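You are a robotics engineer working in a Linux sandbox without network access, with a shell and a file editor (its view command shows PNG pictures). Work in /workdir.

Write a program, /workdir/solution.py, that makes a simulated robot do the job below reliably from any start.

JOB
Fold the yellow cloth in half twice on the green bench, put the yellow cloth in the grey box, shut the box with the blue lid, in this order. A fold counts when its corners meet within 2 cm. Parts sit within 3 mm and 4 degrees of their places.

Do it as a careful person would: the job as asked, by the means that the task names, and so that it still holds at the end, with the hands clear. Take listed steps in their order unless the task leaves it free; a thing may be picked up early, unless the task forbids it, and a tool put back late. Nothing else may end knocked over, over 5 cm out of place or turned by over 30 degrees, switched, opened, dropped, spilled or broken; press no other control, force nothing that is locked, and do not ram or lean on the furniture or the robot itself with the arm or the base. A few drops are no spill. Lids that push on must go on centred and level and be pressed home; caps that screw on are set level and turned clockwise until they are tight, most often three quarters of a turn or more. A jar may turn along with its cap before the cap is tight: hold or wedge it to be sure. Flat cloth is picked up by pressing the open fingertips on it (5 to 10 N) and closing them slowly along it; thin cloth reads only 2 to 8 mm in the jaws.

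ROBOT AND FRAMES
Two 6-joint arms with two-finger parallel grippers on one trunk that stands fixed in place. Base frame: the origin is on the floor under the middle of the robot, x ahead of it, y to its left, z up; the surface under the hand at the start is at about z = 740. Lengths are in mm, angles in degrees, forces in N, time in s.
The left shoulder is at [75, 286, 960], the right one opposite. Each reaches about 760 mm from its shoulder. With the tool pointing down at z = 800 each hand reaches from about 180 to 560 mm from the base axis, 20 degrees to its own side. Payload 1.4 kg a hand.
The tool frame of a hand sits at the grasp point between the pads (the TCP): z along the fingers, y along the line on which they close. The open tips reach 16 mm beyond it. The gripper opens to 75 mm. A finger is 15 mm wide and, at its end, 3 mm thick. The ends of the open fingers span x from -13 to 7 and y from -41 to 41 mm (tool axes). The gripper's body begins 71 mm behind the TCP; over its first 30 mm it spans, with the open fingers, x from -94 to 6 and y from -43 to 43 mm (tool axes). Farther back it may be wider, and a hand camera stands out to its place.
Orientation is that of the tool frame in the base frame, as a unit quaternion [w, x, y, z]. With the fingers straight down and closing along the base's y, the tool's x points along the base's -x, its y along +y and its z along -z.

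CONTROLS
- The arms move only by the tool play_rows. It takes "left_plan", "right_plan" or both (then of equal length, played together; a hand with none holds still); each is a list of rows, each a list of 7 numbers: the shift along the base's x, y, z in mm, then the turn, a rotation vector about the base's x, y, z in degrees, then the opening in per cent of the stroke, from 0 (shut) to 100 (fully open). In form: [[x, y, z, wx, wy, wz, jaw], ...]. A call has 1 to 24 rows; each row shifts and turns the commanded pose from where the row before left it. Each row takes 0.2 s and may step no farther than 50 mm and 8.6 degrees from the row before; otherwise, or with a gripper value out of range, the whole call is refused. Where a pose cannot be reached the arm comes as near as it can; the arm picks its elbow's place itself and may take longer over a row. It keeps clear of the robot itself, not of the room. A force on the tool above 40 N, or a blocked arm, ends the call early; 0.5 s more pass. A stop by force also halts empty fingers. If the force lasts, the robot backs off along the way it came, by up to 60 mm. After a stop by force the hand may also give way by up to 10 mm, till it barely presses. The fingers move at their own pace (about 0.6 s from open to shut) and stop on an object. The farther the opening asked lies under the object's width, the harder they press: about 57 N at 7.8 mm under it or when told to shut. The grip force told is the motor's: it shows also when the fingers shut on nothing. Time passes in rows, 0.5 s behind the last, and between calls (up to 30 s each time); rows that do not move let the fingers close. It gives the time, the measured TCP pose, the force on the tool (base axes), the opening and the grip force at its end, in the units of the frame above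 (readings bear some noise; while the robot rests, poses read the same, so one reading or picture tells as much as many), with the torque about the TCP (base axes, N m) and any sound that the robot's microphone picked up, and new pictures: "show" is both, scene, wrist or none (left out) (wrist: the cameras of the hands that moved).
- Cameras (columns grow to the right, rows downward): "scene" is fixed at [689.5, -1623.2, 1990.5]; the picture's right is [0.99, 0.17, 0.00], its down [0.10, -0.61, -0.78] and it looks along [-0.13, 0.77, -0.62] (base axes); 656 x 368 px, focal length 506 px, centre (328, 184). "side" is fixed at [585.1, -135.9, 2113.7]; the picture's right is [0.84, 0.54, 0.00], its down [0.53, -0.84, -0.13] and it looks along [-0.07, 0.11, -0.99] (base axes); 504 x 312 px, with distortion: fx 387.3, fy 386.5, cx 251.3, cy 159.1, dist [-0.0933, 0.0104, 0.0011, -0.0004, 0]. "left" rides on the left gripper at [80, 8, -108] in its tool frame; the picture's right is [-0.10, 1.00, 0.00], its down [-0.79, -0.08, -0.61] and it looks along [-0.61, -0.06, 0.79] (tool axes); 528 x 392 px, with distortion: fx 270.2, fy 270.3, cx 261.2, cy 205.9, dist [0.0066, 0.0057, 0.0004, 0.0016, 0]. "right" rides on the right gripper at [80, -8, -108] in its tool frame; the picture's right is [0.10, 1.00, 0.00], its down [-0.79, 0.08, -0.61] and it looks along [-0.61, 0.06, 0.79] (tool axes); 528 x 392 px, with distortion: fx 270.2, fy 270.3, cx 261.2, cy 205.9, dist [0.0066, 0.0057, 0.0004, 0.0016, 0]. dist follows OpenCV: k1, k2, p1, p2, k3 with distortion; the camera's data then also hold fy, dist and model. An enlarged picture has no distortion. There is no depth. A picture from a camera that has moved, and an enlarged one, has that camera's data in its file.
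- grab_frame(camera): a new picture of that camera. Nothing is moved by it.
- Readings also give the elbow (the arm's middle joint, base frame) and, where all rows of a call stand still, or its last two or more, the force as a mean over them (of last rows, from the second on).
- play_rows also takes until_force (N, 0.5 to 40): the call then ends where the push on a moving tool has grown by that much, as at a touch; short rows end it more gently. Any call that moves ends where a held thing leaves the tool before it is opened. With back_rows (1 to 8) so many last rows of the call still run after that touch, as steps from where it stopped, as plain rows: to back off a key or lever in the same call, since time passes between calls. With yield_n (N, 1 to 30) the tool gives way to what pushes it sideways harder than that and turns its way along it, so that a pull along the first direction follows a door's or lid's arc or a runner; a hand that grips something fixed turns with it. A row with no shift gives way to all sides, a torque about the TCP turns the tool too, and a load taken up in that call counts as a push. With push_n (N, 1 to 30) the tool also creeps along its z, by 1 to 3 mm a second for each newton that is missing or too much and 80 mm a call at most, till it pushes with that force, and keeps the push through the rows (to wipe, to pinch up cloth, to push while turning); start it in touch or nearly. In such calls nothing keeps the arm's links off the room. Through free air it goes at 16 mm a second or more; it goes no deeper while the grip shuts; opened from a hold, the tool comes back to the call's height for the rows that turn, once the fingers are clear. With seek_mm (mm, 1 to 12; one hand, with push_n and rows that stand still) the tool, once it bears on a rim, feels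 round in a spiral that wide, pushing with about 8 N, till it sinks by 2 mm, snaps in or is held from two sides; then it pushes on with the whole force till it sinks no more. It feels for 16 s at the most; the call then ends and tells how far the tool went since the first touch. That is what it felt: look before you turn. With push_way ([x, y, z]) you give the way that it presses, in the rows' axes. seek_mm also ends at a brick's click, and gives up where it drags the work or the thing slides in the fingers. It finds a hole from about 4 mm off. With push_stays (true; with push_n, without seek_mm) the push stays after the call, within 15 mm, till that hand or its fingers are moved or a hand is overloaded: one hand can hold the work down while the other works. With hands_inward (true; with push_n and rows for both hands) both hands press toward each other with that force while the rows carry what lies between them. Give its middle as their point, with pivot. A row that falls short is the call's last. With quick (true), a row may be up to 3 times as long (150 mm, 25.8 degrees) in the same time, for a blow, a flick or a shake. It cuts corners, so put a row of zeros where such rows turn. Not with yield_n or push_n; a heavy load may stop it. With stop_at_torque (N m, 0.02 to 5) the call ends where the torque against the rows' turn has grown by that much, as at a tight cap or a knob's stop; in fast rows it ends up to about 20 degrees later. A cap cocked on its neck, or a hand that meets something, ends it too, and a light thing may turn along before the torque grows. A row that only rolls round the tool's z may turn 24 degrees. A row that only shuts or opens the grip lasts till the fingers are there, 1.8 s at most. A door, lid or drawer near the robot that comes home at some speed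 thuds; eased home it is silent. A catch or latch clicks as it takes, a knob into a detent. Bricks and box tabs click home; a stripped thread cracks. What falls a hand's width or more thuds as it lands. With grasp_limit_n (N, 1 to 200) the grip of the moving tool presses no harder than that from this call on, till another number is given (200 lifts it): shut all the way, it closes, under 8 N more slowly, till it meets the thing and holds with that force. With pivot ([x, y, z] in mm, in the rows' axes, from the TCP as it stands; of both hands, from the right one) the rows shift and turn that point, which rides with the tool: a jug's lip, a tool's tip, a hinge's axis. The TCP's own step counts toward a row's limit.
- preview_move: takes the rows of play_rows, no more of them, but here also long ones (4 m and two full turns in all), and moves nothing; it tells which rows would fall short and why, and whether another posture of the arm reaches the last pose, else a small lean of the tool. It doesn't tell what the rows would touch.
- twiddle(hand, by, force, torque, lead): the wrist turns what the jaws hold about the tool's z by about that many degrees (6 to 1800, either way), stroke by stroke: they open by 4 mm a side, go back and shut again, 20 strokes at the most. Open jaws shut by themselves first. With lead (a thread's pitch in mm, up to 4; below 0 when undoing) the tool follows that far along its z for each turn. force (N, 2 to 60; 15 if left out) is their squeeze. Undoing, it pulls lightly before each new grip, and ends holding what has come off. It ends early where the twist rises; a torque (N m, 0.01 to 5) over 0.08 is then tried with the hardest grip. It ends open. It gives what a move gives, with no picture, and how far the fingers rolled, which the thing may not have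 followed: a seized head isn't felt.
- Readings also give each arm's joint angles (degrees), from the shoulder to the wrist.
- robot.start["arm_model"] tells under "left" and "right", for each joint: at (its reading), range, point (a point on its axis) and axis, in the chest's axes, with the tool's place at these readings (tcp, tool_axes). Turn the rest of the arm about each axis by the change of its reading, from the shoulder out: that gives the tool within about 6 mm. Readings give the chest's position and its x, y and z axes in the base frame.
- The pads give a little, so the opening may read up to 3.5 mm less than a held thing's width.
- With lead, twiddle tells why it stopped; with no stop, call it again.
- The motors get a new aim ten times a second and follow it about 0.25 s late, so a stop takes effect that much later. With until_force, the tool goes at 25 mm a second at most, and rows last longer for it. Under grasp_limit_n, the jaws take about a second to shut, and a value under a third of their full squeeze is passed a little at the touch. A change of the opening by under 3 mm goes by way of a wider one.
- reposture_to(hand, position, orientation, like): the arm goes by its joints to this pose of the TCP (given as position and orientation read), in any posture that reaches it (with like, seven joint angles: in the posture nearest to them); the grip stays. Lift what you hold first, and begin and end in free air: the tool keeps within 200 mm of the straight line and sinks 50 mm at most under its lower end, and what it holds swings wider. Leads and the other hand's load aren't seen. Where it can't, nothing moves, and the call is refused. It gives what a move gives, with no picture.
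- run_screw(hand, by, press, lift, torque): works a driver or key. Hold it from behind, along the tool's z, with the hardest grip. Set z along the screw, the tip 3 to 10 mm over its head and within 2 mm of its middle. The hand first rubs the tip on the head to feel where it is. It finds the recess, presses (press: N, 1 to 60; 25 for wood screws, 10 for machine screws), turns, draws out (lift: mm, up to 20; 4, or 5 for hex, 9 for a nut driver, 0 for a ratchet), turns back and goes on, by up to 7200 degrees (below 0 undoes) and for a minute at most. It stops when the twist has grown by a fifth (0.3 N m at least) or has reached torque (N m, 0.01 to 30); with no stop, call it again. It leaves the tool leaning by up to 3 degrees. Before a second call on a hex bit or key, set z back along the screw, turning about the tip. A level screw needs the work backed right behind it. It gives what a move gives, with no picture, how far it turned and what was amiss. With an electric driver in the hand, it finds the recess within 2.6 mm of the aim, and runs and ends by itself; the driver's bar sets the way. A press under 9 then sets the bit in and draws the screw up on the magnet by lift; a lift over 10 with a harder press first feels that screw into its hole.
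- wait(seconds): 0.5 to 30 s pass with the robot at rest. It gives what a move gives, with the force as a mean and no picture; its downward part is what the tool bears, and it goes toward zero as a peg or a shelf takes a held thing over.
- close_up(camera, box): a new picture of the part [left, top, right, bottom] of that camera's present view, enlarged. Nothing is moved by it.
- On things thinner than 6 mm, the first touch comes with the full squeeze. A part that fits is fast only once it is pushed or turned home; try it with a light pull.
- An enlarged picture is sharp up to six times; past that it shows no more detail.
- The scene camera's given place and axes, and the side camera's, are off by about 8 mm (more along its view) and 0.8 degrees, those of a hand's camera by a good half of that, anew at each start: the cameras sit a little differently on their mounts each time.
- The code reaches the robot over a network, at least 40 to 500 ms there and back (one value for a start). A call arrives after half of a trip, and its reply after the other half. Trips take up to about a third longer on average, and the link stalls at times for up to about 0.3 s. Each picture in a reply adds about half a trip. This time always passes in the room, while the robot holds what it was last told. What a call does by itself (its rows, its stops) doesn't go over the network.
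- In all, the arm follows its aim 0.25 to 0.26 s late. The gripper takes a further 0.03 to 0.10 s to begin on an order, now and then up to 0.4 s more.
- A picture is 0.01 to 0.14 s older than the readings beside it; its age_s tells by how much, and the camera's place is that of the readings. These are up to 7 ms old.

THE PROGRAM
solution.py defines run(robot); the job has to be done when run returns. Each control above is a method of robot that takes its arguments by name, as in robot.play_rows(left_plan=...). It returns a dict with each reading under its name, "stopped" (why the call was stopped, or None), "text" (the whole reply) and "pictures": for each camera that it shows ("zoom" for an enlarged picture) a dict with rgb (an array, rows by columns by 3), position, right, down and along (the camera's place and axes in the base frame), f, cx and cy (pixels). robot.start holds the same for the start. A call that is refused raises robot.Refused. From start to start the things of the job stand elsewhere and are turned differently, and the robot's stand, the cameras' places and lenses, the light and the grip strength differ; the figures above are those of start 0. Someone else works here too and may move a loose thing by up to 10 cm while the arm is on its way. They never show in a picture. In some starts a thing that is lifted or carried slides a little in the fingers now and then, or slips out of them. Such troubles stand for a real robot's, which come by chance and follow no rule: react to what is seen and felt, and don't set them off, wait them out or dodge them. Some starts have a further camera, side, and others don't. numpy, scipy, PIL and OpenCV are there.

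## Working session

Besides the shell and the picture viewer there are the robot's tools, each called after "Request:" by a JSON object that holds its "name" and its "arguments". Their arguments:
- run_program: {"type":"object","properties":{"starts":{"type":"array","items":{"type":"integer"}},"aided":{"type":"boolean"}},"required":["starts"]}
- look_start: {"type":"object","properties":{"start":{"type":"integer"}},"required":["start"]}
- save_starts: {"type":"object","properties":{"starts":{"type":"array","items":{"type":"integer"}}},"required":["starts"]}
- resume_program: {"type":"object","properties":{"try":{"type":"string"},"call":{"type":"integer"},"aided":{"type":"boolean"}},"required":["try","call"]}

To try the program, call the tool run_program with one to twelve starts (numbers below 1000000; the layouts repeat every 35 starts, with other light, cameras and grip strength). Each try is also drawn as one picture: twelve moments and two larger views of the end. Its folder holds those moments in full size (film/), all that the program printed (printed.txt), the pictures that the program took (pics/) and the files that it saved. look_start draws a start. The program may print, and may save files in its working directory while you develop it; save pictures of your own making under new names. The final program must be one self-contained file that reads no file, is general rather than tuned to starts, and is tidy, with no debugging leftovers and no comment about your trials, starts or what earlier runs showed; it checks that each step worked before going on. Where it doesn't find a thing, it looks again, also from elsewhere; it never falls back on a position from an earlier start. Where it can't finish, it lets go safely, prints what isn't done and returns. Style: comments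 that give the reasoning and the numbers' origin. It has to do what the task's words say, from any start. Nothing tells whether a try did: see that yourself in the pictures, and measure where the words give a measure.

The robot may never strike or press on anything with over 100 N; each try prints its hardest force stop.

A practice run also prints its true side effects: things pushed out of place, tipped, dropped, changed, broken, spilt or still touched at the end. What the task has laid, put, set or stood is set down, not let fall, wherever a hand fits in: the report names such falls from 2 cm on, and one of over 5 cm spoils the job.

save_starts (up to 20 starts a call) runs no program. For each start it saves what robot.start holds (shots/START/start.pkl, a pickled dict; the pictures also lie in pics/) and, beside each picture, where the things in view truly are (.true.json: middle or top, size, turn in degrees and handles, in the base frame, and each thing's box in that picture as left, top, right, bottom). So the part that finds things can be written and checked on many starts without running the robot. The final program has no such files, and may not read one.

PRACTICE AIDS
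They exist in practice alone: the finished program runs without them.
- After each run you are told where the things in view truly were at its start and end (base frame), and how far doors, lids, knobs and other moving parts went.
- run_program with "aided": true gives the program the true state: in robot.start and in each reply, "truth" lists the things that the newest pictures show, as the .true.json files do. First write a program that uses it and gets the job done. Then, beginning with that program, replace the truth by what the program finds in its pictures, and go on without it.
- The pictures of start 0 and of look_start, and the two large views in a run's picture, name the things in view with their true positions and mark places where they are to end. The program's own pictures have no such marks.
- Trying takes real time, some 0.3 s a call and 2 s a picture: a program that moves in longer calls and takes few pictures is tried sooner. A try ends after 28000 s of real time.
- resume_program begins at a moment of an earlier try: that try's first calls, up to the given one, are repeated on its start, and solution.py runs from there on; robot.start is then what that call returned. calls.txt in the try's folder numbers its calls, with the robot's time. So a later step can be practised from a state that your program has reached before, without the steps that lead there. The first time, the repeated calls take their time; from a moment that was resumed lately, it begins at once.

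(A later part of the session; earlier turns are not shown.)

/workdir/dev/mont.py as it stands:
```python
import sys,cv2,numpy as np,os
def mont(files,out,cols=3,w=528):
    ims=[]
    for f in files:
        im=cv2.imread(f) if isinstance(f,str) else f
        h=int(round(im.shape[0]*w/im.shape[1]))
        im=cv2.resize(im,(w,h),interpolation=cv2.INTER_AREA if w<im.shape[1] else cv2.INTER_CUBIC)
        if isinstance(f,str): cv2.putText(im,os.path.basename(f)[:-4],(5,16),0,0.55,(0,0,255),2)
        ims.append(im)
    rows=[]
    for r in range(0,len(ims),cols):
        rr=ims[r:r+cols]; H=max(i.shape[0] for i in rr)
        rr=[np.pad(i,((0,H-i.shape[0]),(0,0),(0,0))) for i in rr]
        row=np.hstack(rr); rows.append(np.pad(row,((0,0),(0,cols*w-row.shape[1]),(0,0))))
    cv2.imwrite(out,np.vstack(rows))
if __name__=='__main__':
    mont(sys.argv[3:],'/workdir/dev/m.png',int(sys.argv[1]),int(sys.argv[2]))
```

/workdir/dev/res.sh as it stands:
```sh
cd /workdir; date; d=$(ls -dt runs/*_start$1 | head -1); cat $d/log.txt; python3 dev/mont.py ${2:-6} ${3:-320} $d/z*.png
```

View /workdir/dev/m.png

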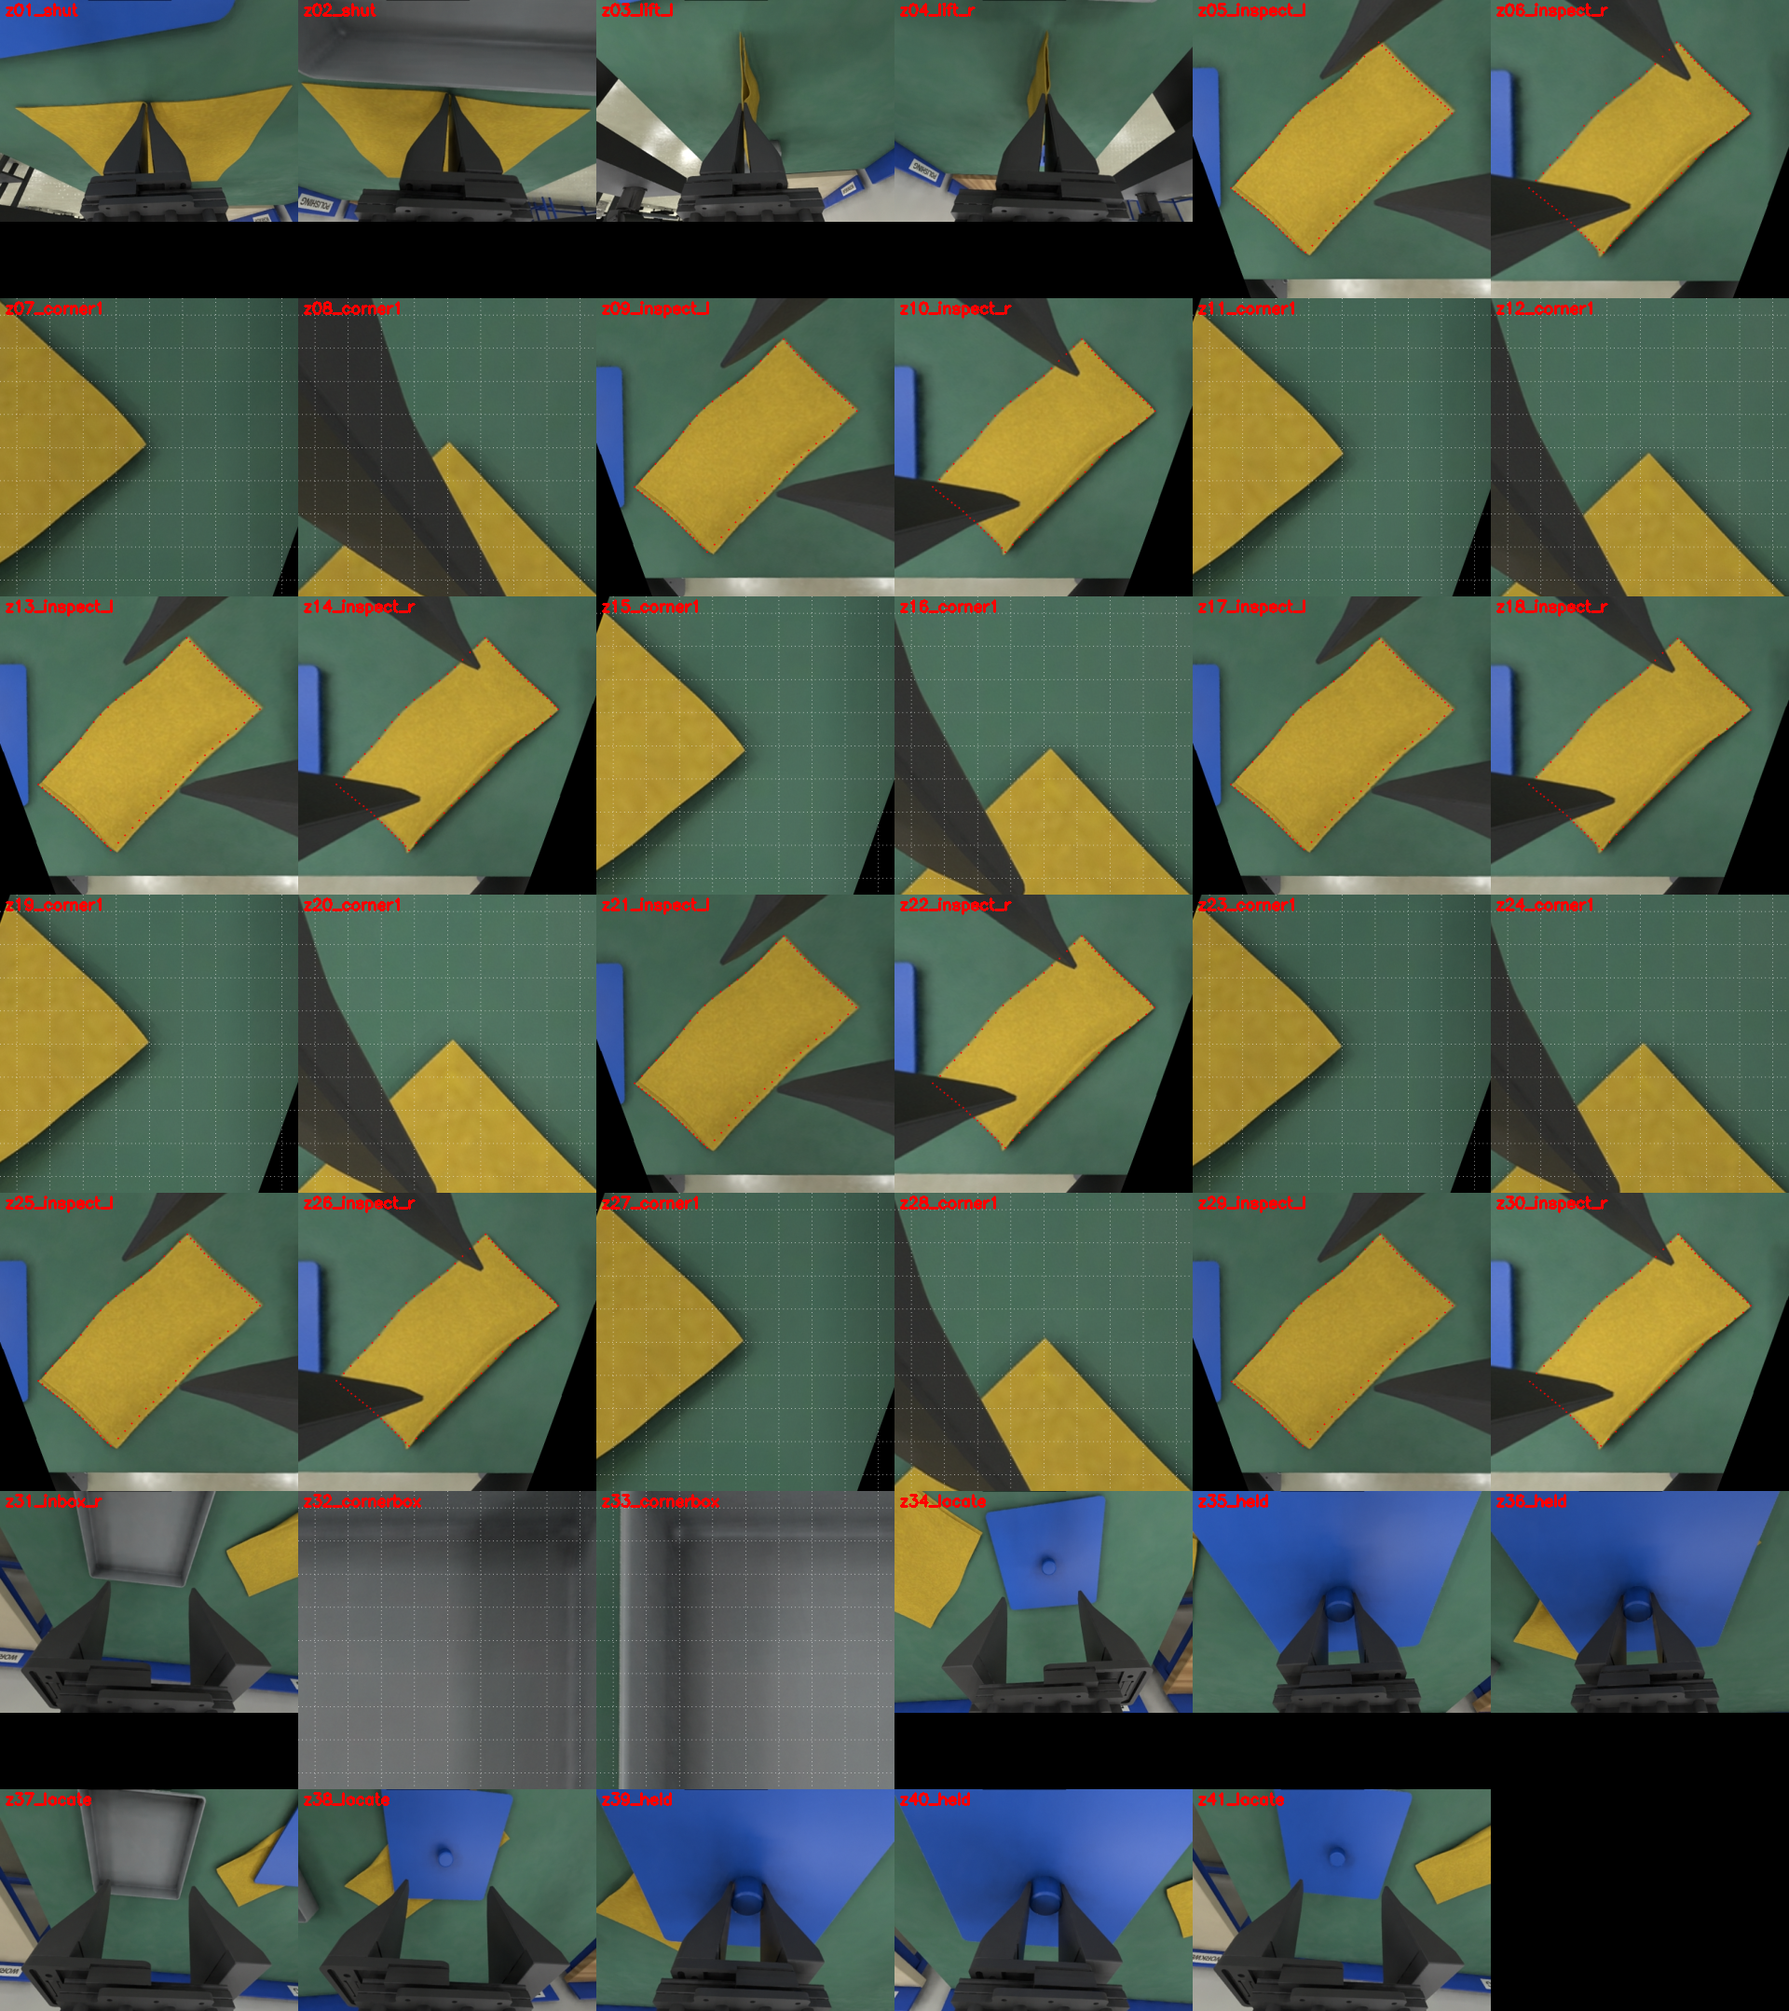

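```bash
cd /workdir && bash dev/res.sh 7 8 230 | cut -c1-230
```

```text
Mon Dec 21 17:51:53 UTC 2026
cameras ['scene', 'side']
  [moved] 1 0 yellow cloth [515.0, -38.0, 741.0] 
  [moved] 1 0 blue lid [479.0, 251.0, 758.0] -159.0
  [moved] 1 0 grey box [500.0, -370.0, 762.0] -90.0
calibrate 739.45 [0.12, 0.14, 0.12, 0.14, 0.15, 0.09, 0.14, 0.11, 0.13, 0.15] 0.59 8
spot box 0.55 (array([ 500. , -320. ,  784.5]), 0.0)
spot lid 0.88 (array([480. , 248. , 748.5]), 24.000000000000004)
== state 0 21.2
CHECKPOINT s0 call 18
strip site (36.78256304273634, array([460. , -30. , 739.5]), -45)
fold [[366.0, -192.0], [667.0, -188.0], [657.0, 117.0], [356.0, 112.0]] [301.1 305.  301.4 304.3] [511.8 -42.9 740.5] 0.92 295.48 [15. 15.] [460.  -30.  739.5] -45
settled l 43.7 [507.2 105.4 744.4] err [-2.2  0.6 -3.1] [ 0.1  0.4 -0. ] F [0.2 1.  0. ] w 40.0
settled r 43.7 [ 514.  -190.7  748.4] err [-0.1 -0.1  1. ] [ 0.1 -0.3 -0.2] F [-0.1  0.3  0.1] w 40.1
press l 46.9 [508.9 104.7 740.8] err [-0.4 -0.1  0.3] [-0.   0.1  0.1] F [-1.8  0.6  6.7] w 39.9
press r 46.9 [ 514.5 -191.8  740.8] err [ 0.3 -1.2  0.4] [-0.  -0.2 -0.2] F [ 0.5 -0.7  8.2] w 40.1
shut l 50.3 [501.3 105.8 740.7] err [-8.   1.   0.2] [0.2 1.6 0.3] F [ 0.  -0.   7.6] w 0.0
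shut r 50.3 [ 519.4 -190.7  741. ] err [ 5.2 -0.   0.5] [ 0.2 -1.1  0. ] F [-0.3 -0.5  8. ] w 1.9
TROUBLE the fingers shut on nothing
inspect [[368.0, -192.0], [656.0, -192.0], [655.0, 111.0], [356.0, 108.0]] [288.4 302.4 299.  299.7]
== state 0 88.8
CHECKPOINT s0 call 38
strip site (36.78256304273634, array([460. , -30. , 739.5]), -45)
fold [[368.0, -193.0], [655.0, -194.0], [655.0, 112.0], [355.0, 108.0]] [286.6 305.9 299.6 301. ] [508.3 -44.5 740.5] 0.26 291.6 [15. 15.] [460.  -30.  739.5] -45
settled l 100.1 [507.6 101.  748. ] err [ 0.  -0.3  0.6] [ 0.  -0.1  0. ] F [-0.9  0.8  0.7] w 39.8
settled r 100.1 [ 509.2 -190.7  747.4] err [ 0.2 -0.4 -0. ] [-0.1 -0.2 -0.1] F [-0.9  0.1 -1.1] w 39.9
press l 103.3 [506.7 100.9 741.2] err [-0.9 -0.4  0.7] [ 0.2  0.  -0.1] F [ 2.2 -0.5  7.6] w 39.8
press r 103.3 [ 509.5 -191.3  740.3] err [ 0.5 -0.9 -0.1] [-0.3 -0.2 -0.2] F [-0.1 -0.3  8.2] w 40.0
shut l 107.4 [502.6 101.5 740.7] err [-5.   0.3  0.3] [0.3 1.1 0.1] F [-0.1  0.2  8.3] w 1.6
shut r 107.4 [ 513.2 -190.   740.8] err [4.3 0.3 0.4] [-0. -1. -0.] F [-0.4 -0.2  7.9] w 1.9
extent left [133.0, 128.0]
extent right [128.0, 132.0]
  [moved] 51 113.7 yellow cloth [507.0, -37.0, 816.0] 
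carry l 113.7 [506.8 103.6 883.4] err [-0.8 -1.7 -2.7] [-0.   0.3  0. ] F [ 0.5 -1.  -1.3] w 1.6
carry r 113.7 [ 508.3 -193.7  878.6] err [-0.7  0.6 -7.6] [-0.1  0.6 -0. ] F [ 0.4  0.1 -1.6] w 1.9
  [moved] 54 118.0 yellow cloth [545.0, -106.0, 821.0] 
carry l 118.0 [645.7  -5.2 885.1] err [-2.2  0.8 -1.1] [-14.  -25.7   0.4] F [-9.4  3.8 -1.2] w 1.8
carry r 118.0 [ 438.7 -216.3  886.3] err [2.7 1.5 0.2] [ 0.6 -0.4  0.5] F [3.8 1.6 0.4] w 1.9
  [moved] 55 123.7 yellow cloth [466.0, -31.0, 743.0] 
carry l 123.7 [524.7 112.1 753. ] err [-1.7 -3.3 -2.5] [-0.2  0.1  5.7] F [ 1.1 -1.  -0.2] w 1.8
carry r 123.7 [316.4 -93.7 756.3] err [1.8 2.7 0.9] [ 1.  -0.3  0.3] F [-0.4 -0.7  0.8] w 1.9
inspect [[305.0, -86.0], [412.0, -193.0], [629.0, 23.0], [525.0, 120.0]] [152.  306.6 142.8 300.8]
== state 1 131.3
CHECKPOINT s1 call 61
fold [[305.0, -90.0], [412.0, -191.0], [626.0, 20.0], [526.0, 113.0]] [146.7 301.1 136.2 300.6] [473.5 -39.4 740.5] 44.69 136.66 [35. 10.] [440.   10.  739.5] 0.0
settled l 145.5 [426.8   8.6 748.1] err [ 1.3 -0.6  0.7] [-0.2 -0.2  0. ] F [-0.5  0.5  1.1] w 50.2
settled r 145.5 [521.  -88.2 746.3] err [-0.5 -0.2 -1.1] [-0.2  0.2  0.2] F [ 0.1  0.  -1.3] w 50.1
press l 149.0 [425.7   7.2 743.6] err [ 0.3 -1.9  3.2] [-0.3 -0.3 -0.1] F [-0.3  0.6 10.4] w 50.0
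press r 149.0 [521.6 -89.2 740.1] err [ 0.1 -1.2 -0.3] [-0.   0.2 -0.1] F [-6.5 -2.9  7.7] w 49.9
shut l 157.9 [425.3   5.6 743.1] err [-0.1 -3.5  2.6] [-0.7  0.1 -0.1] F [-0.5  0.4  9.7] w 4.8
shut r 157.9 [525.2 -85.4 740.6] err [3.7 2.6 0.2] [ 0.5 -0.8  0.2] F [0.5 0.4 7.4] w 2.1
extent left [125.0, None]
extent right [90.0, 133.0]
  [moved] 78 164.4 yellow cloth [456.0, -21.0, 811.0] 
carry l 164.4 [424.6   9.2 878.4] err [ 0.6 -1.4 -2.8] [-0.2  0.1 -0.3] F [ 0.3  0.1 -0.4] w 2.7
carry r 164.4 [519.9 -88.9 875.1] err [-3.   0.5 -6.1] [ 4.3 -8.  -0. ] F [6.7 3.6 0.5] w 2.1
  [moved] 81 168.6 yellow cloth [554.0, 40.0, 817.0] 
carry l 168.6 [553.5  77.3 885.1] err [-2.3 -3.1  4. ] [-0.2  0.1  0.2] F [-1.8  0.9 -0.2] w 2.6
carry r 168.6 [555.3 -58.8 877. ] err [-0.6  1.5 -4.1] [-0.1  0.6  0.5] F [ 1.6  0.4 -0.3] w 2.1
  [moved] 82 174.3 yellow cloth [456.0, 40.0, 751.0] 
carry l 174.3 [389.8  75.  758.5] err [ 0.7 -5.4  3.1] [-0.8 -0.1 -0.5] F [ 0.7 -0.3  1.6] w 2.6
carry r 174.3 [390.4 -56.3 755.1] err [ 1.2  4.1 -0.4] [0.7 0.4 0.7] F [ 1.8  2.2 -2.1] w 2.1
STOPPED 185.1  ['left hand out of reach, approached as far as the arm can: row 4 (row 4: the arm would meet the other arm; short by 10.0 mm and 5.0 degrees)'] [74.7, 74.9]
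inspect [[377.0, -58.0], [542.0, -7.0], [530.0, 114.0], [381.0, 82.0]] [173.6 121.5 152.1 140.7]
== state 2 185.1
CHECKPOINT s2 call 88
spot box 0.77 (array([ 504. , -376. ,  784.5]), 0.0)
spot box 0.75 (array([ 504. , -376. ,  784.5]), 0.0)
trace box [ 501.5 -376.3  783.8] [-0.1  0.   0.1] [45 58  0 54] 157 0.16
settled r 208.8 [390.5  30.6 749.3] err [-0.3  0.  -0.2] [ 0.1  0.2 -0.2] F [-1.   0.  -0.9] w 49.9
press r 211.2 [391.   31.3 744. ] err [0.2 0.8 1.6] [ 0.1 -0.1 -0.1] F [-5.6 -5.7  6.8] w 50.0
  [moved] 103 215.2 yellow cloth [447.0, 39.0, 749.0] 
shut r 215.2 [396.8  32.  744.1] err [6.  1.5 1.6] [ 0.6 -1.  -0.2] F [0.5 0.6 5.6] w 2.4
  [moved] 106 221.5 yellow cloth [451.0, 60.0, 865.0] 
carry r 221.5 [455.5  42.3 943.8] err [4.7 9.6 1.3] [ 5.3 -3.8 -1.3] F [-1.  -1.1 -0.5] w 2.4
  [moved] 108 227.1 yellow cloth [623.0, -340.0, 871.0] 
carry r 227.1 [ 625.4 -365.2  949.9] err [ 3.9 10.9  7.1] [ 1.7 -5.7 -0.9] F [-8.4  1.2 -3.1] w 2.4
  [moved] 110 233.4 yellow cloth [542.0, -343.0, 774.0] 
  [moved] 111 235.2 yellow cloth [530.0, -347.0, 765.0] 
carry r 235.2 [ 463.  -365.9  765.5] err [ 9.5 10.6  8.7] [ 2.5 -1.8 -0.8] F [ 1.7 -0.1  0.9] w 2.4
CHECKPOINT in call 118
spot lid 0.81 (array([480. , 248. , 748.5]), 24.000000000000004)
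trace lid [478.8 248.7 747.9] [ 0.1  0.1 21.2] [43 50 33 47] 173 0.07
relay [410.  -10.  748.5] (0, 5)
trace lid [480.6 250.5 748.8] [ 0.3 -0.1 21.5] [58 62 24 54] 198 0.06
settled l 260.9 [474.3 250.6 750.7] err [-2.1  0.1 -3.2] [ 0.   0.3 -0.2] F [0.1 0.  0.4] w 55.0
knob l 262.9 [474.8 251.3 750.7] err [-1.6  0.8 -3.3] [ 0.   0.2 -0.1] F [ 1.  -0.2  0.3] w 26.7
  [moved] 130 264.6 blue lid [478.0, 250.0, 771.0] -158.0
expect [478.8 246.8 762. ]
trace lid [478.8 247.2 762.1] [-0.2 -0.6 21.8] [50 75 13 52] 195 0.04
  [moved] 132 269.1 blue lid [407.0, -8.0, 766.0] -180.0
expect [406.8 -13.2 759. ]
trace lid [406.9 -13.2 759. ] [-0.5 -0.4  0. ] [49 75 13 52] 189 0.04
set l 272.5 [401.6 -11.7 752.6] err [-3.1 -4.2  2.4] [-0.7 -0.4  0.1] F [ 0.7 -0.8  5.3] w 26.7
  [moved] 137 276.3 blue lid [409.0, -3.0, 758.0] 180.0
spot box 0.66 (array([ 512. , -376. ,  784.5]), 0.0)
trace box [ 501.1 -377.   783.7] [ 0.  0. -0.] [22 50  1 55] 128 0.13
spot lid 0.79 (array([416. ,  -4. , 748.5]), 0.0)
trace lid [409.6  -4.4 751.5] [ 0.2 -0.   0. ] [43 58  0 58] 159 0.1
put on (0.012911329642271596, 5)
trace lid [409.7  -3.6 750.7] [ 0.4 -0.1  0.1] [40 74  0 69] 183 0.06
settled r 298.3 [414.5   2.  761.4] err [9.  5.6 5.7] [ 0.7 -1.7 -0.6] F [-0.5  1.  -0.1] w 54.9
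knob r 300.6 [415.1   1.5 763. ] err [9.6 5.2 7.2] [ 0.6 -1.9 -0.6] F [ 0.3  0.5 -0. ] w 25.8
  [moved] 152 302.4 blue lid [405.0, 3.0, 770.0] 179.0
expect [405.9  -2.2 763.2]
trace lid [406.2   3.2 763.2] [-1.2  0.2 -0.6] [35 77  0 77] 189 0.04
  [moved] 154 305.0 blue lid [411.0, 10.0, 807.0] 178.0
  [moved] 155 308.1 blue lid [396.0, -153.0, 758.0] 179.0
STOPPED 308.1 stopped in row 12 (right hand): the held thing left the tool; the commanded pose is now the measured one [] [9.9]
```

View /workdir/dev/m.png

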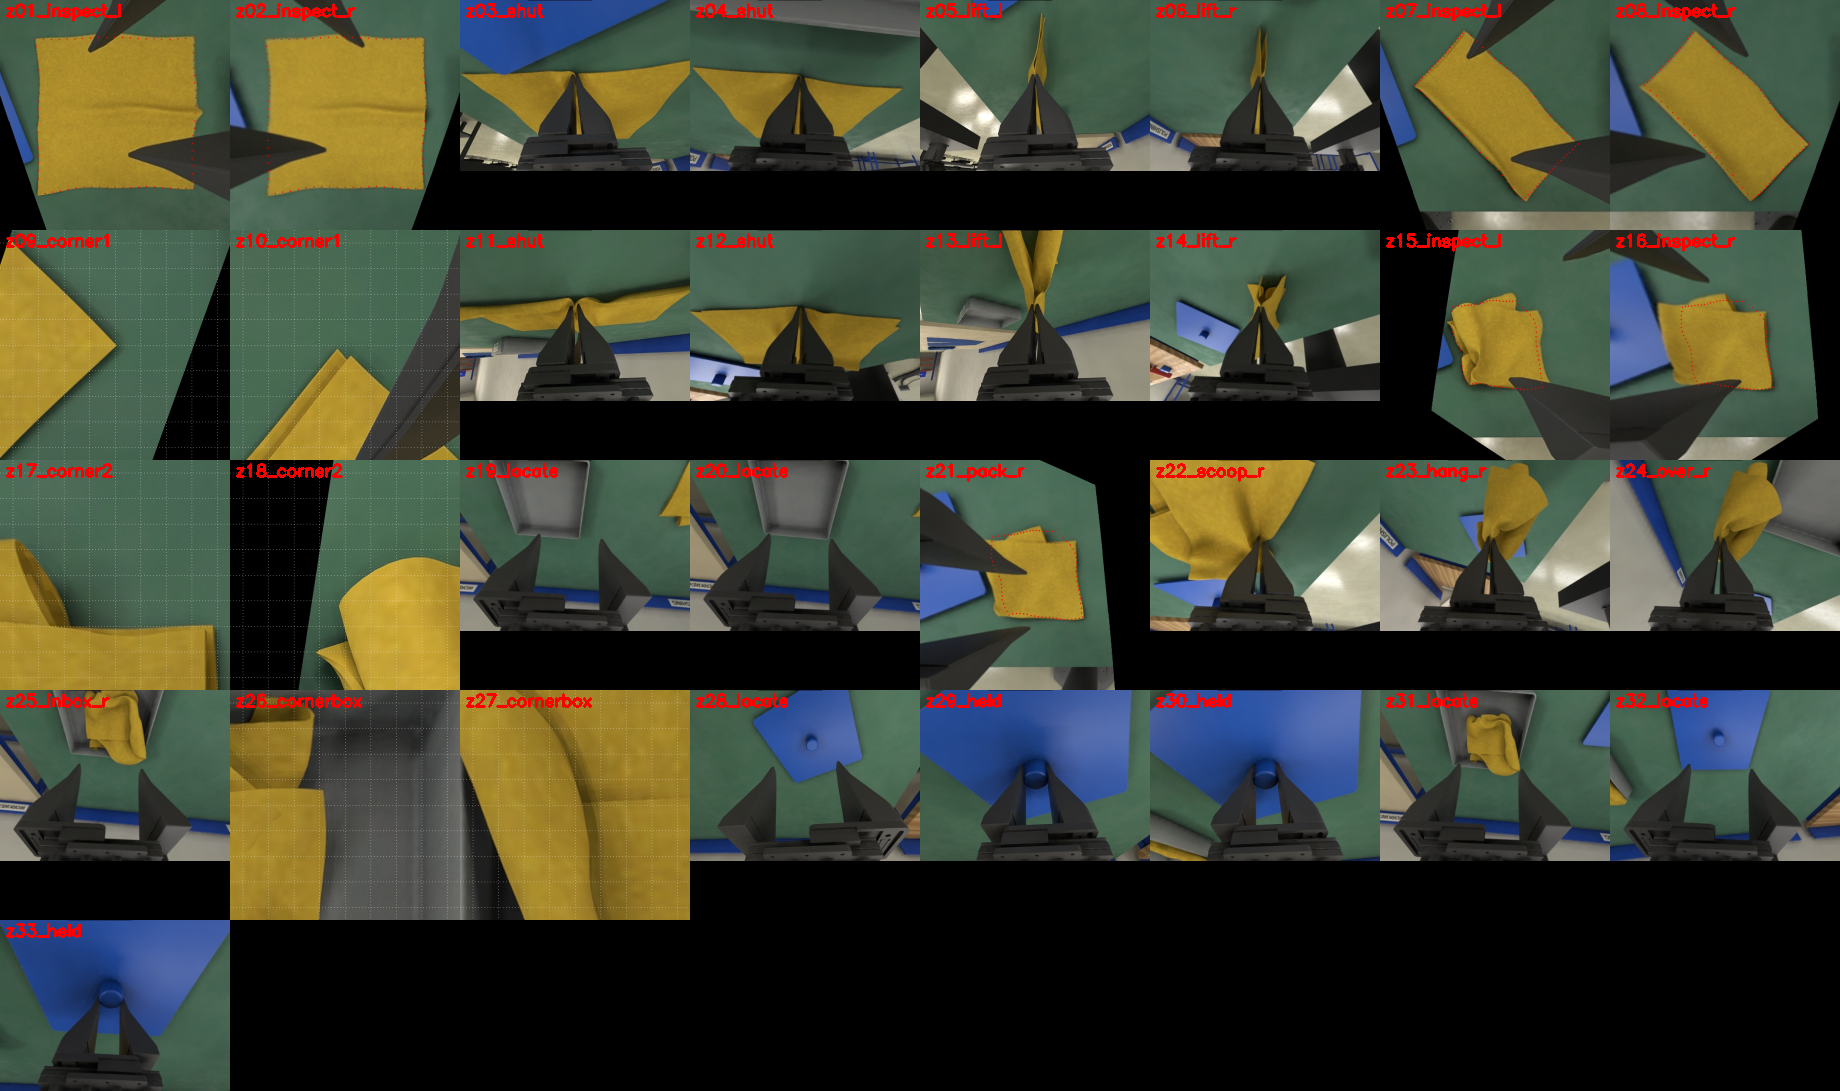

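```bash
cd /workdir && bash dev/res.sh 0 8 230 | cut -c1-230; cp dev/m.png dev/m2.png; bash dev/res.sh 27 8 230 | cut -c1-230; python3 -c "
import cv2,numpy as np
cv2.imwrite('dev/m.png',np.vstack([cv2.imread('dev/m2.png'),cv2.imread('dev/m.png')]))"; sed -n 80,92p runs/017_start7/calls.txt | cut -c1-400
```

```text
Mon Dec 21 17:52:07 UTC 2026
cameras ['scene', 'side']
  [moved] 1 0 yellow cloth [379.0, -26.0, 741.0] 
  [moved] 1 0 blue lid [392.0, 344.0, 758.0] -119.0
  [moved] 1 0 grey box [400.0, -320.0, 762.0] -90.0
STOPPED 5.2 stopped in row 9 (left hand): the arm was blocked (arm near the other arm); the commanded pose is now the measured one ['left hand out of reach, approached as far as the arm can: row 9 (row 9: the arm would meet the ot
calibrate 739.28 [0.11, 0.12, 0.12, 0.1, 0.15, 0.11, 0.18, 0.09, 0.15, 0.14] 0.6 9
spot box 0.56 (array([ 400. , -316. ,  784.3]), 0.0)
spot lid 0.53 (array([392. , 348. , 748.3]), -29.999999999999996)
== state 0 15.8
CHECKPOINT s0 call 18
strip site (17.0, array([400. ,   0. , 739.3]), -45)
fold [[234.0, -181.0], [536.0, -167.0], [515.0, 138.0], [213.0, 121.0]] [302.1 305.6 302.3 303.5] [374.8 -27.5 740.3] 2.93 295.48 [15. 15.] [400.    0.  739.3] -45
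settled l 35.5 [367.4 120.4 747.7] err [0.2 0.3 0.4] [-0.2  0.   0. ] F [-0.9  0.2  1. ] w 40.2
settled r 35.5 [ 382.3 -175.8  747.5] err [-0.  -0.8  0.3] [-0.1 -0.  -0.2] F [0.4 0.4 0.2] w 39.9
press l 37.9 [367.2 121.1 741.5] err [-0.1  1.1  1.2] [ 0.1 -0.2  0.3] F [ 0.1 -0.1  8.8] w 40.2
press r 37.9 [ 382.9 -176.4  740.6] err [ 0.6 -1.3  0.3] [-0.  -0.2  0.1] F [-2.3  0.3  9. ] w 39.9
shut l 41.8 [365.5 120.6 741.5] err [-1.8  0.5  1.2] [0.3 0.2 0.1] F [-0.4  0.3  9. ] w 2.2
shut r 41.8 [ 387.6 -175.4  740.7] err [ 5.2 -0.4  0.4] [ 0.1 -1.3  0.3] F [-0.7 -0.1  8.8] w 2.0
extent left [133.0, 129.0]
extent right [132.0, 132.0]
  [moved] 31 47.0 yellow cloth [374.0, -26.0, 820.0] 
carry l 47.0 [367.8 122.5 885.7] err [ 0.8 -1.5 -0.9] [-0.5  0.  -0. ] F [-0.5 -0.2 -1.3] w 1.8
carry r 47.0 [ 382.2 -177.9  881.6] err [-0.4  1.1 -5. ] [0.5 0.1 0. ] F [-0.6  1.4 -2.3] w 2.0
  [moved] 34 51.7 yellow cloth [484.0, -84.0, 826.0] 
carry l 51.7 [584.6  24.4 890.5] err [-4.8 -0.7  3.9] [ -7.  -12.3   0.3] F [-4.4  2.  -1.2] w 1.8
carry r 51.7 [ 376.4 -188.1  888.9] err [1.5 1.3 2.3] [ 0.6 -0.6  0.7] F [1.2 0.8 1.2] w 2.0
  [moved] 35 57.0 yellow cloth [417.0, -12.0, 745.0] 
STOPPED 57.0  ["right hand out of reach, approached as far as the arm can: row 23 (row 23: the arm would meet the robot's body; short by 9.0 mm and 0.0 degrees)"] [1.8, 2.0]
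TROUBLE a move was cut short
inspect [[258.0, -76.0], [374.0, -175.0], [572.0, 57.0], [460.0, 150.0]] [152.4 305.4 145.4 302.4]
== state 1 63.6
CHECKPOINT s1 call 41
fold [[259.0, -80.0], [376.0, -171.0], [571.0, 58.0], [463.0, 144.0]] [147.9 301.1 138.4 302.9] [422.5 -12.9 740.3] 49.48 142.4 [30. 15.] [420.   30.  739.3] 0.0
settled l 75.7 [367.6  34.8 747.2] err [-0.7  1.4 -0.1] [0.  0.1 0. ] F [-0.4  0.8  0. ] w 50.5
settled r 75.7 [477.4 -60.1 747.9] err [ 0.8 -1.   0.7] [-0.2  0.1 -0.9] F [-0.9  0.4  0.4] w 49.9
press l 78.5 [366.9  35.6 742.3] err [-1.4  2.3  2.1] [ 0.8  0.3 -0. ] F [-1.9  2.5 12.1] w 50.5
press r 78.5 [477.  -60.3 739.6] err [ 0.4 -1.2 -0.7] [-0.2  0.  -0.8] F [2.6 0.4 9.2] w 49.8
shut l 87.5 [368.8  34.4 742. ] err [0.5 1.  1.7] [ 0.7 -0.3  0. ] F [-1.   1.1 11.1] w 6.2
shut r 87.5 [478.3 -60.6 739.5] err [ 1.7 -1.5 -0.7] [-0.1 -0.2 -1. ] F [0.8 0.7 7.5] w 1.8
extent left [124.0, None]
extent right [73.0, 131.0]
  [moved] 57 90.3 yellow cloth [411.0, -7.0, 743.0] 
  [moved] 58 93.6 yellow cloth [403.0, 3.0, 812.0] 
carry l 93.6 [369.5  37.6 880.2] err [ 2.7  3.  -1.4] [1.3 1.2 0.5] F [ 0.1  1.3 -1.3] w 2.8
carry r 93.6 [471.1 -59.  871.7] err [-7.   1.5 -9.9] [ 0.9 -3.5 -1.4] F [1.6 1.2 0.4] w 1.8
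  [moved] 61 97.6 yellow cloth [538.0, 61.0, 817.0] 
carry l 97.6 [539.4 105.2 888.6] err [3.3 2.  7. ] [ 0.5 -0.4  1.8] F [-0.1  0.5  0.6] w 2.8
carry r 97.6 [528.6 -38.9 875.3] err [-7.6  4.3 -6.3] [ 0.2  1.8 -0.7] F [ 1.5  0.8 -0.2] w 1.8
  [moved] 62 103.2 yellow cloth [435.0, 57.0, 752.0] 
carry l 103.2 [373.4 104.3 759. ] err [4.5 1.1 3.7] [ 0.  -0.4  0.9] F [ 1.7 -0.8  0.5] w 2.8
carry r 103.2 [361.8 -36.6 752.5] err [-7.   6.6 -2.8] [ 1.2  1.5 -0.5] F [1.3 0.1 1.1] w 1.8
STOPPED 113.8  ['right hand out of reach, approached as far as the arm can: row 4 (row 4: the arm would meet the other arm; short by 8.0 mm and 4.0 degrees)'] [74.9, 75.1]
inspect [[346.0, -35.0], [519.0, 0.0], [535.0, 126.0], [361.0, 109.0]] [176.4 126.9 175.  144.5]
== state None 113.8
CHECKPOINT sNone call 68
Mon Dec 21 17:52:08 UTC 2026
cameras ['scene', 'side']
  [moved] 1 0 yellow cloth [583.0, 47.0, 741.0] 
  [moved] 1 0 blue lid [559.0, 362.0, 758.0] 145.0
  [moved] 1 0 grey box [550.0, -270.0, 762.0] -90.0
calibrate 739.76 [0.14, 0.13, 0.11, 0.13, 0.16, 0.1, 0.12, 0.14, 0.14, 0.15] 1.14 10
spot box 0.64 (array([ 552. , -272. ,  784.8]), 0.0)
spot lid 0.7 (array([556. , 356. , 748.8]), -29.999999999999996)
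== state 0 17.5
CHECKPOINT s0 call 18
draw near [-60. -10.   0.]
  [moved] 22 35.9 yellow cloth [538.0, 39.0, 741.0] 
inspect [[394.0, -133.0], [692.0, -104.0], [662.0, 200.0], [361.0, 171.0]] [299.3 305.3 301.7 305.2]
== state 0 41.1
CHECKPOINT s0 call 27
strip site (75.32699862105102, array([500. ,  70. , 739.8]), 45)
fold [[394.0, -133.0], [694.0, -105.0], [662.0, 201.0], [361.0, 170.0]] [301.6 306.8 303.1 305. ] [528.5  28.1 740.8] 5.6 297.11 [15. 15.] [500.   70.  739.8] 45
settled l 52.6 [514.3 175.2 747.4] err [ 0.3 -0.8 -0.3] [ 0.  -0.1 -0.1] F [-1.1  0.2  0.5] w 39.8
settled r 52.6 [ 543.2 -119.8  747.8] err [ 0.2 -0.1  0. ] [-0.1 -0.   0.1] F [ 7.6  2.3 -0.6] w 40.0
press l 55.0 [514.  175.5 741. ] err [-0.  -0.5  0.2] [-0.1  0.2 -0.1] F [1.5 0.7 7.2] w 39.8
press r 55.0 [ 543.1 -121.1  740.8] err [ 0.1 -1.4  0. ] [-0.3  0.1 -0.2] F [-2.2 -0.8  6.9] w 39.9
shut l 58.0 [512.9 175.7 740.6] err [-1.1 -0.3 -0.2] [ 0.   0.5 -0. ] F [-0.9  0.3  7.3] w 2.3
shut r 58.0 [ 548.5 -118.9  740.5] err [ 5.5  0.8 -0.2] [ 0.  -1.3  0.1] F [-0.8 -0.6  6.6] w 2.0
extent left [None, 129.0]
extent right [128.0, 132.0]
  [moved] 42 62.9 yellow cloth [529.0, 36.0, 817.0] 
carry l 62.9 [512.1 177.1 884.9] err [-1.5 -2.9 -2. ] [-0.2  0.3 -0.2] F [ 5.  -1.3 -0.5] w 2.3
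carry r 62.9 [ 542.6 -121.9  879.8] err [-0.8  1.8 -7.1] [ 3.2 -8.5  0.1] F [-0.7  0.3 -0.8] w 2.0
  [moved] 45 67.1 yellow cloth [582.0, 157.0, 822.0] 
carry l 67.1 [475.4 255.8 887.1] err [ 1.2 -4.1  0.2] [-0.5 -0.1 -0.7] F [ 4.7 -2.1  0.2] w 2.0
carry r 67.1 [687.8  44.5 884.6] err [-2.1  0.3 -2.4] [ 21.6 -38.8  -0.4] F [-3.3 -0.6 -0.1] w 2.0
  [moved] 46 72.6 yellow cloth [510.0, 91.0, 745.0] 
  [moved] 47 73.6 yellow cloth [502.0, 82.0, 744.0] 
carry l 73.6 [354.5 133.2 760.1] err [ 2.  -5.1  4.4] [-1.2 -0.6 -0.5] F [-1.   0.9  0.7] w 2.0
carry r 73.6 [568.1 -75.4 751.4] err [-0.1  2.1 -4.3] [ 0.   0.3 -6. ] F [ 2.5  1.4 -1. ] w 2.0
inspect [[557.0, -84.0], [661.0, 27.0], [439.0, 240.0], [346.0, 129.0]] [152.4 307.6 144.9 300.3]
== state 1 80.5
CHECKPOINT s1 call 53
fold [[557.0, -85.0], [659.0, 31.0], [442.0, 237.0], [354.0, 136.0]] [155.1 299.4 134.  299.9] [504.5  85.6 740.8] -43.37 135.25 [10. 35.] [440.   60.  739.8] 0.0
settled l 91.8 [550.6 134.3 748. ] err [-0.4 -0.5  0.2] [-0.1 -0.1 -0.4] F [ 0.8 -0.2 -0.6] w 49.4
settled r 91.8 [458.1  37.1 747.7] err [ 0.   0.6 -0. ] [ 0.1 -0.2  0. ] F [ 0.4 -0.3  0.6] w 49.7
press l 94.7 [548.5 133.2 740.3] err [-2.4 -1.6 -0.5] [-0.   0.1 -0.6] F [-5.6  1.4  7.5] w 49.4
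press r 94.7 [458.9  38.5 743.3] err [0.9 2.  2.6] [ 0.2 -0.6  0.1] F [ 0.6 -1.6 10.1] w 49.5
shut l 98.4 [548.3 134.4 740.7] err [-2.6 -0.4 -0.1] [-0.1  0.5 -0.3] F [-0.5  0.1  7.3] w 2.1
shut r 98.4 [458.8  40.  743. ] err [0.7 3.5 2.2] [ 0.2 -0.5  0.3] F [-1.2 -1.2  8.7] w 1.8
extent left [None, 144.0]
extent right [140.0, None]
  [moved] 70 103.7 yellow cloth [480.0, 68.0, 805.0] 
carry l 103.7 [548.4 134.9 884.9] err [-3.9 -1.4  3. ] [-2.1 -4.3  5.8] F [-3.3  1.6 -0.9] w 2.1
carry r 103.7 [458.4  36.5 877.5] err [ 1.7  1.5 -4.5] [ 0.3 -0.   0.1] F [ 0.   0.2 -1.2] w 1.8
  [moved] 73 106.9 yellow cloth [546.0, 17.0, 810.0] 
carry l 106.9 [553.3 127.  881. ] err [-2.8 -2.7 -1. ] [-0.3  0.6 -1. ] F [ 2.3 -0.9 -0.2] w 2.1
carry r 106.9 [555.9  -5.6 886.6] err [-0.2  4.   4.7] [ 0.8 -0.4 -0.1] F [2.4 2.3 0.9] w 1.8
  [moved] 74 112.5 yellow cloth [459.0, 16.0, 752.0] 
carry l 112.5 [388.3 122.6 759.4] err [-0.6 -7.   3.6] [-0.9 -0.1 -1. ] F [ 1. -2.  1.] w 2.1
carry r 112.5 [390.9  -2.9 757.7] err [2.  6.7 1.9] [1.2 0.2 1.2] F [ 1.6  1.4 -1.5] w 1.8
STOPPED 118.1  ['left hand out of reach, approached as far as the arm can: row 3 (row 3: the arm would meet the other arm; short by 10.0 mm and 4.0 degrees)'] [74.7, 75.1]
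inspect [[469.0, -217.0], [592.0, -186.0], [509.0, 124.0], [365.0, 111.0]] [126.3 320.8 144.  344.5]
STOPPED 119.8  ['left hand out of reach, approached as far as the arm can: row 1 (row 1: the arm would meet the other arm; short by 7.0 mm and 2.0 degrees)'] [74.7, 75.1]
inspect [[470.0, -206.0], [582.0, -171.0], [510.0, 125.0], [363.0, 113.0]] [117.4 304.2 146.9 337.2]
== state 1 119.8
CHECKPOINT s1 call 83
draw near [-160.  -70.    0.]
  [moved] 88 131.9 yellow cloth [427.0, 8.0, 750.0] 
  [moved] 88 131.9 grey box [547.0, -278.0, 762.0] -87.0
STOPPED 131.9  ["left hand out of reach, approached as far as the arm can: row 8 (row 8: the arm would meet the robot's body; short by 8.0 mm and 0.0 degrees)"] [24.9, 25.0]
STOPPED 132.8  ["left hand out of reach, approached as far as the arm can: row 1 (row 1: the arm would meet the robot's body; short by 6.0 mm and 0.0 degrees)"] [24.9, 25.0]
TROUBLE a move was cut short
STOPPED 135.9  ["left hand out of reach, approached as far as the arm can: row 2 (row 2: the arm would meet the robot's body; short by 14.0 mm and 0.0 degrees)"] [30.0, 30.5]
80 165.3 s grab_frame
81 168.6 s play_rows
82 174.3 s play_rows
83 180.8 s play_rows
84 183.4 s play_rows
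85 185.1 s play_rows
86 185.5 s grab_frame
87 186.1 s grab_frame
88 187.7 s play_rows
89 188.1 s close_up
90 188.8 s close_up
91 192.5 s play_rows
92 196.0 s play_rows
```

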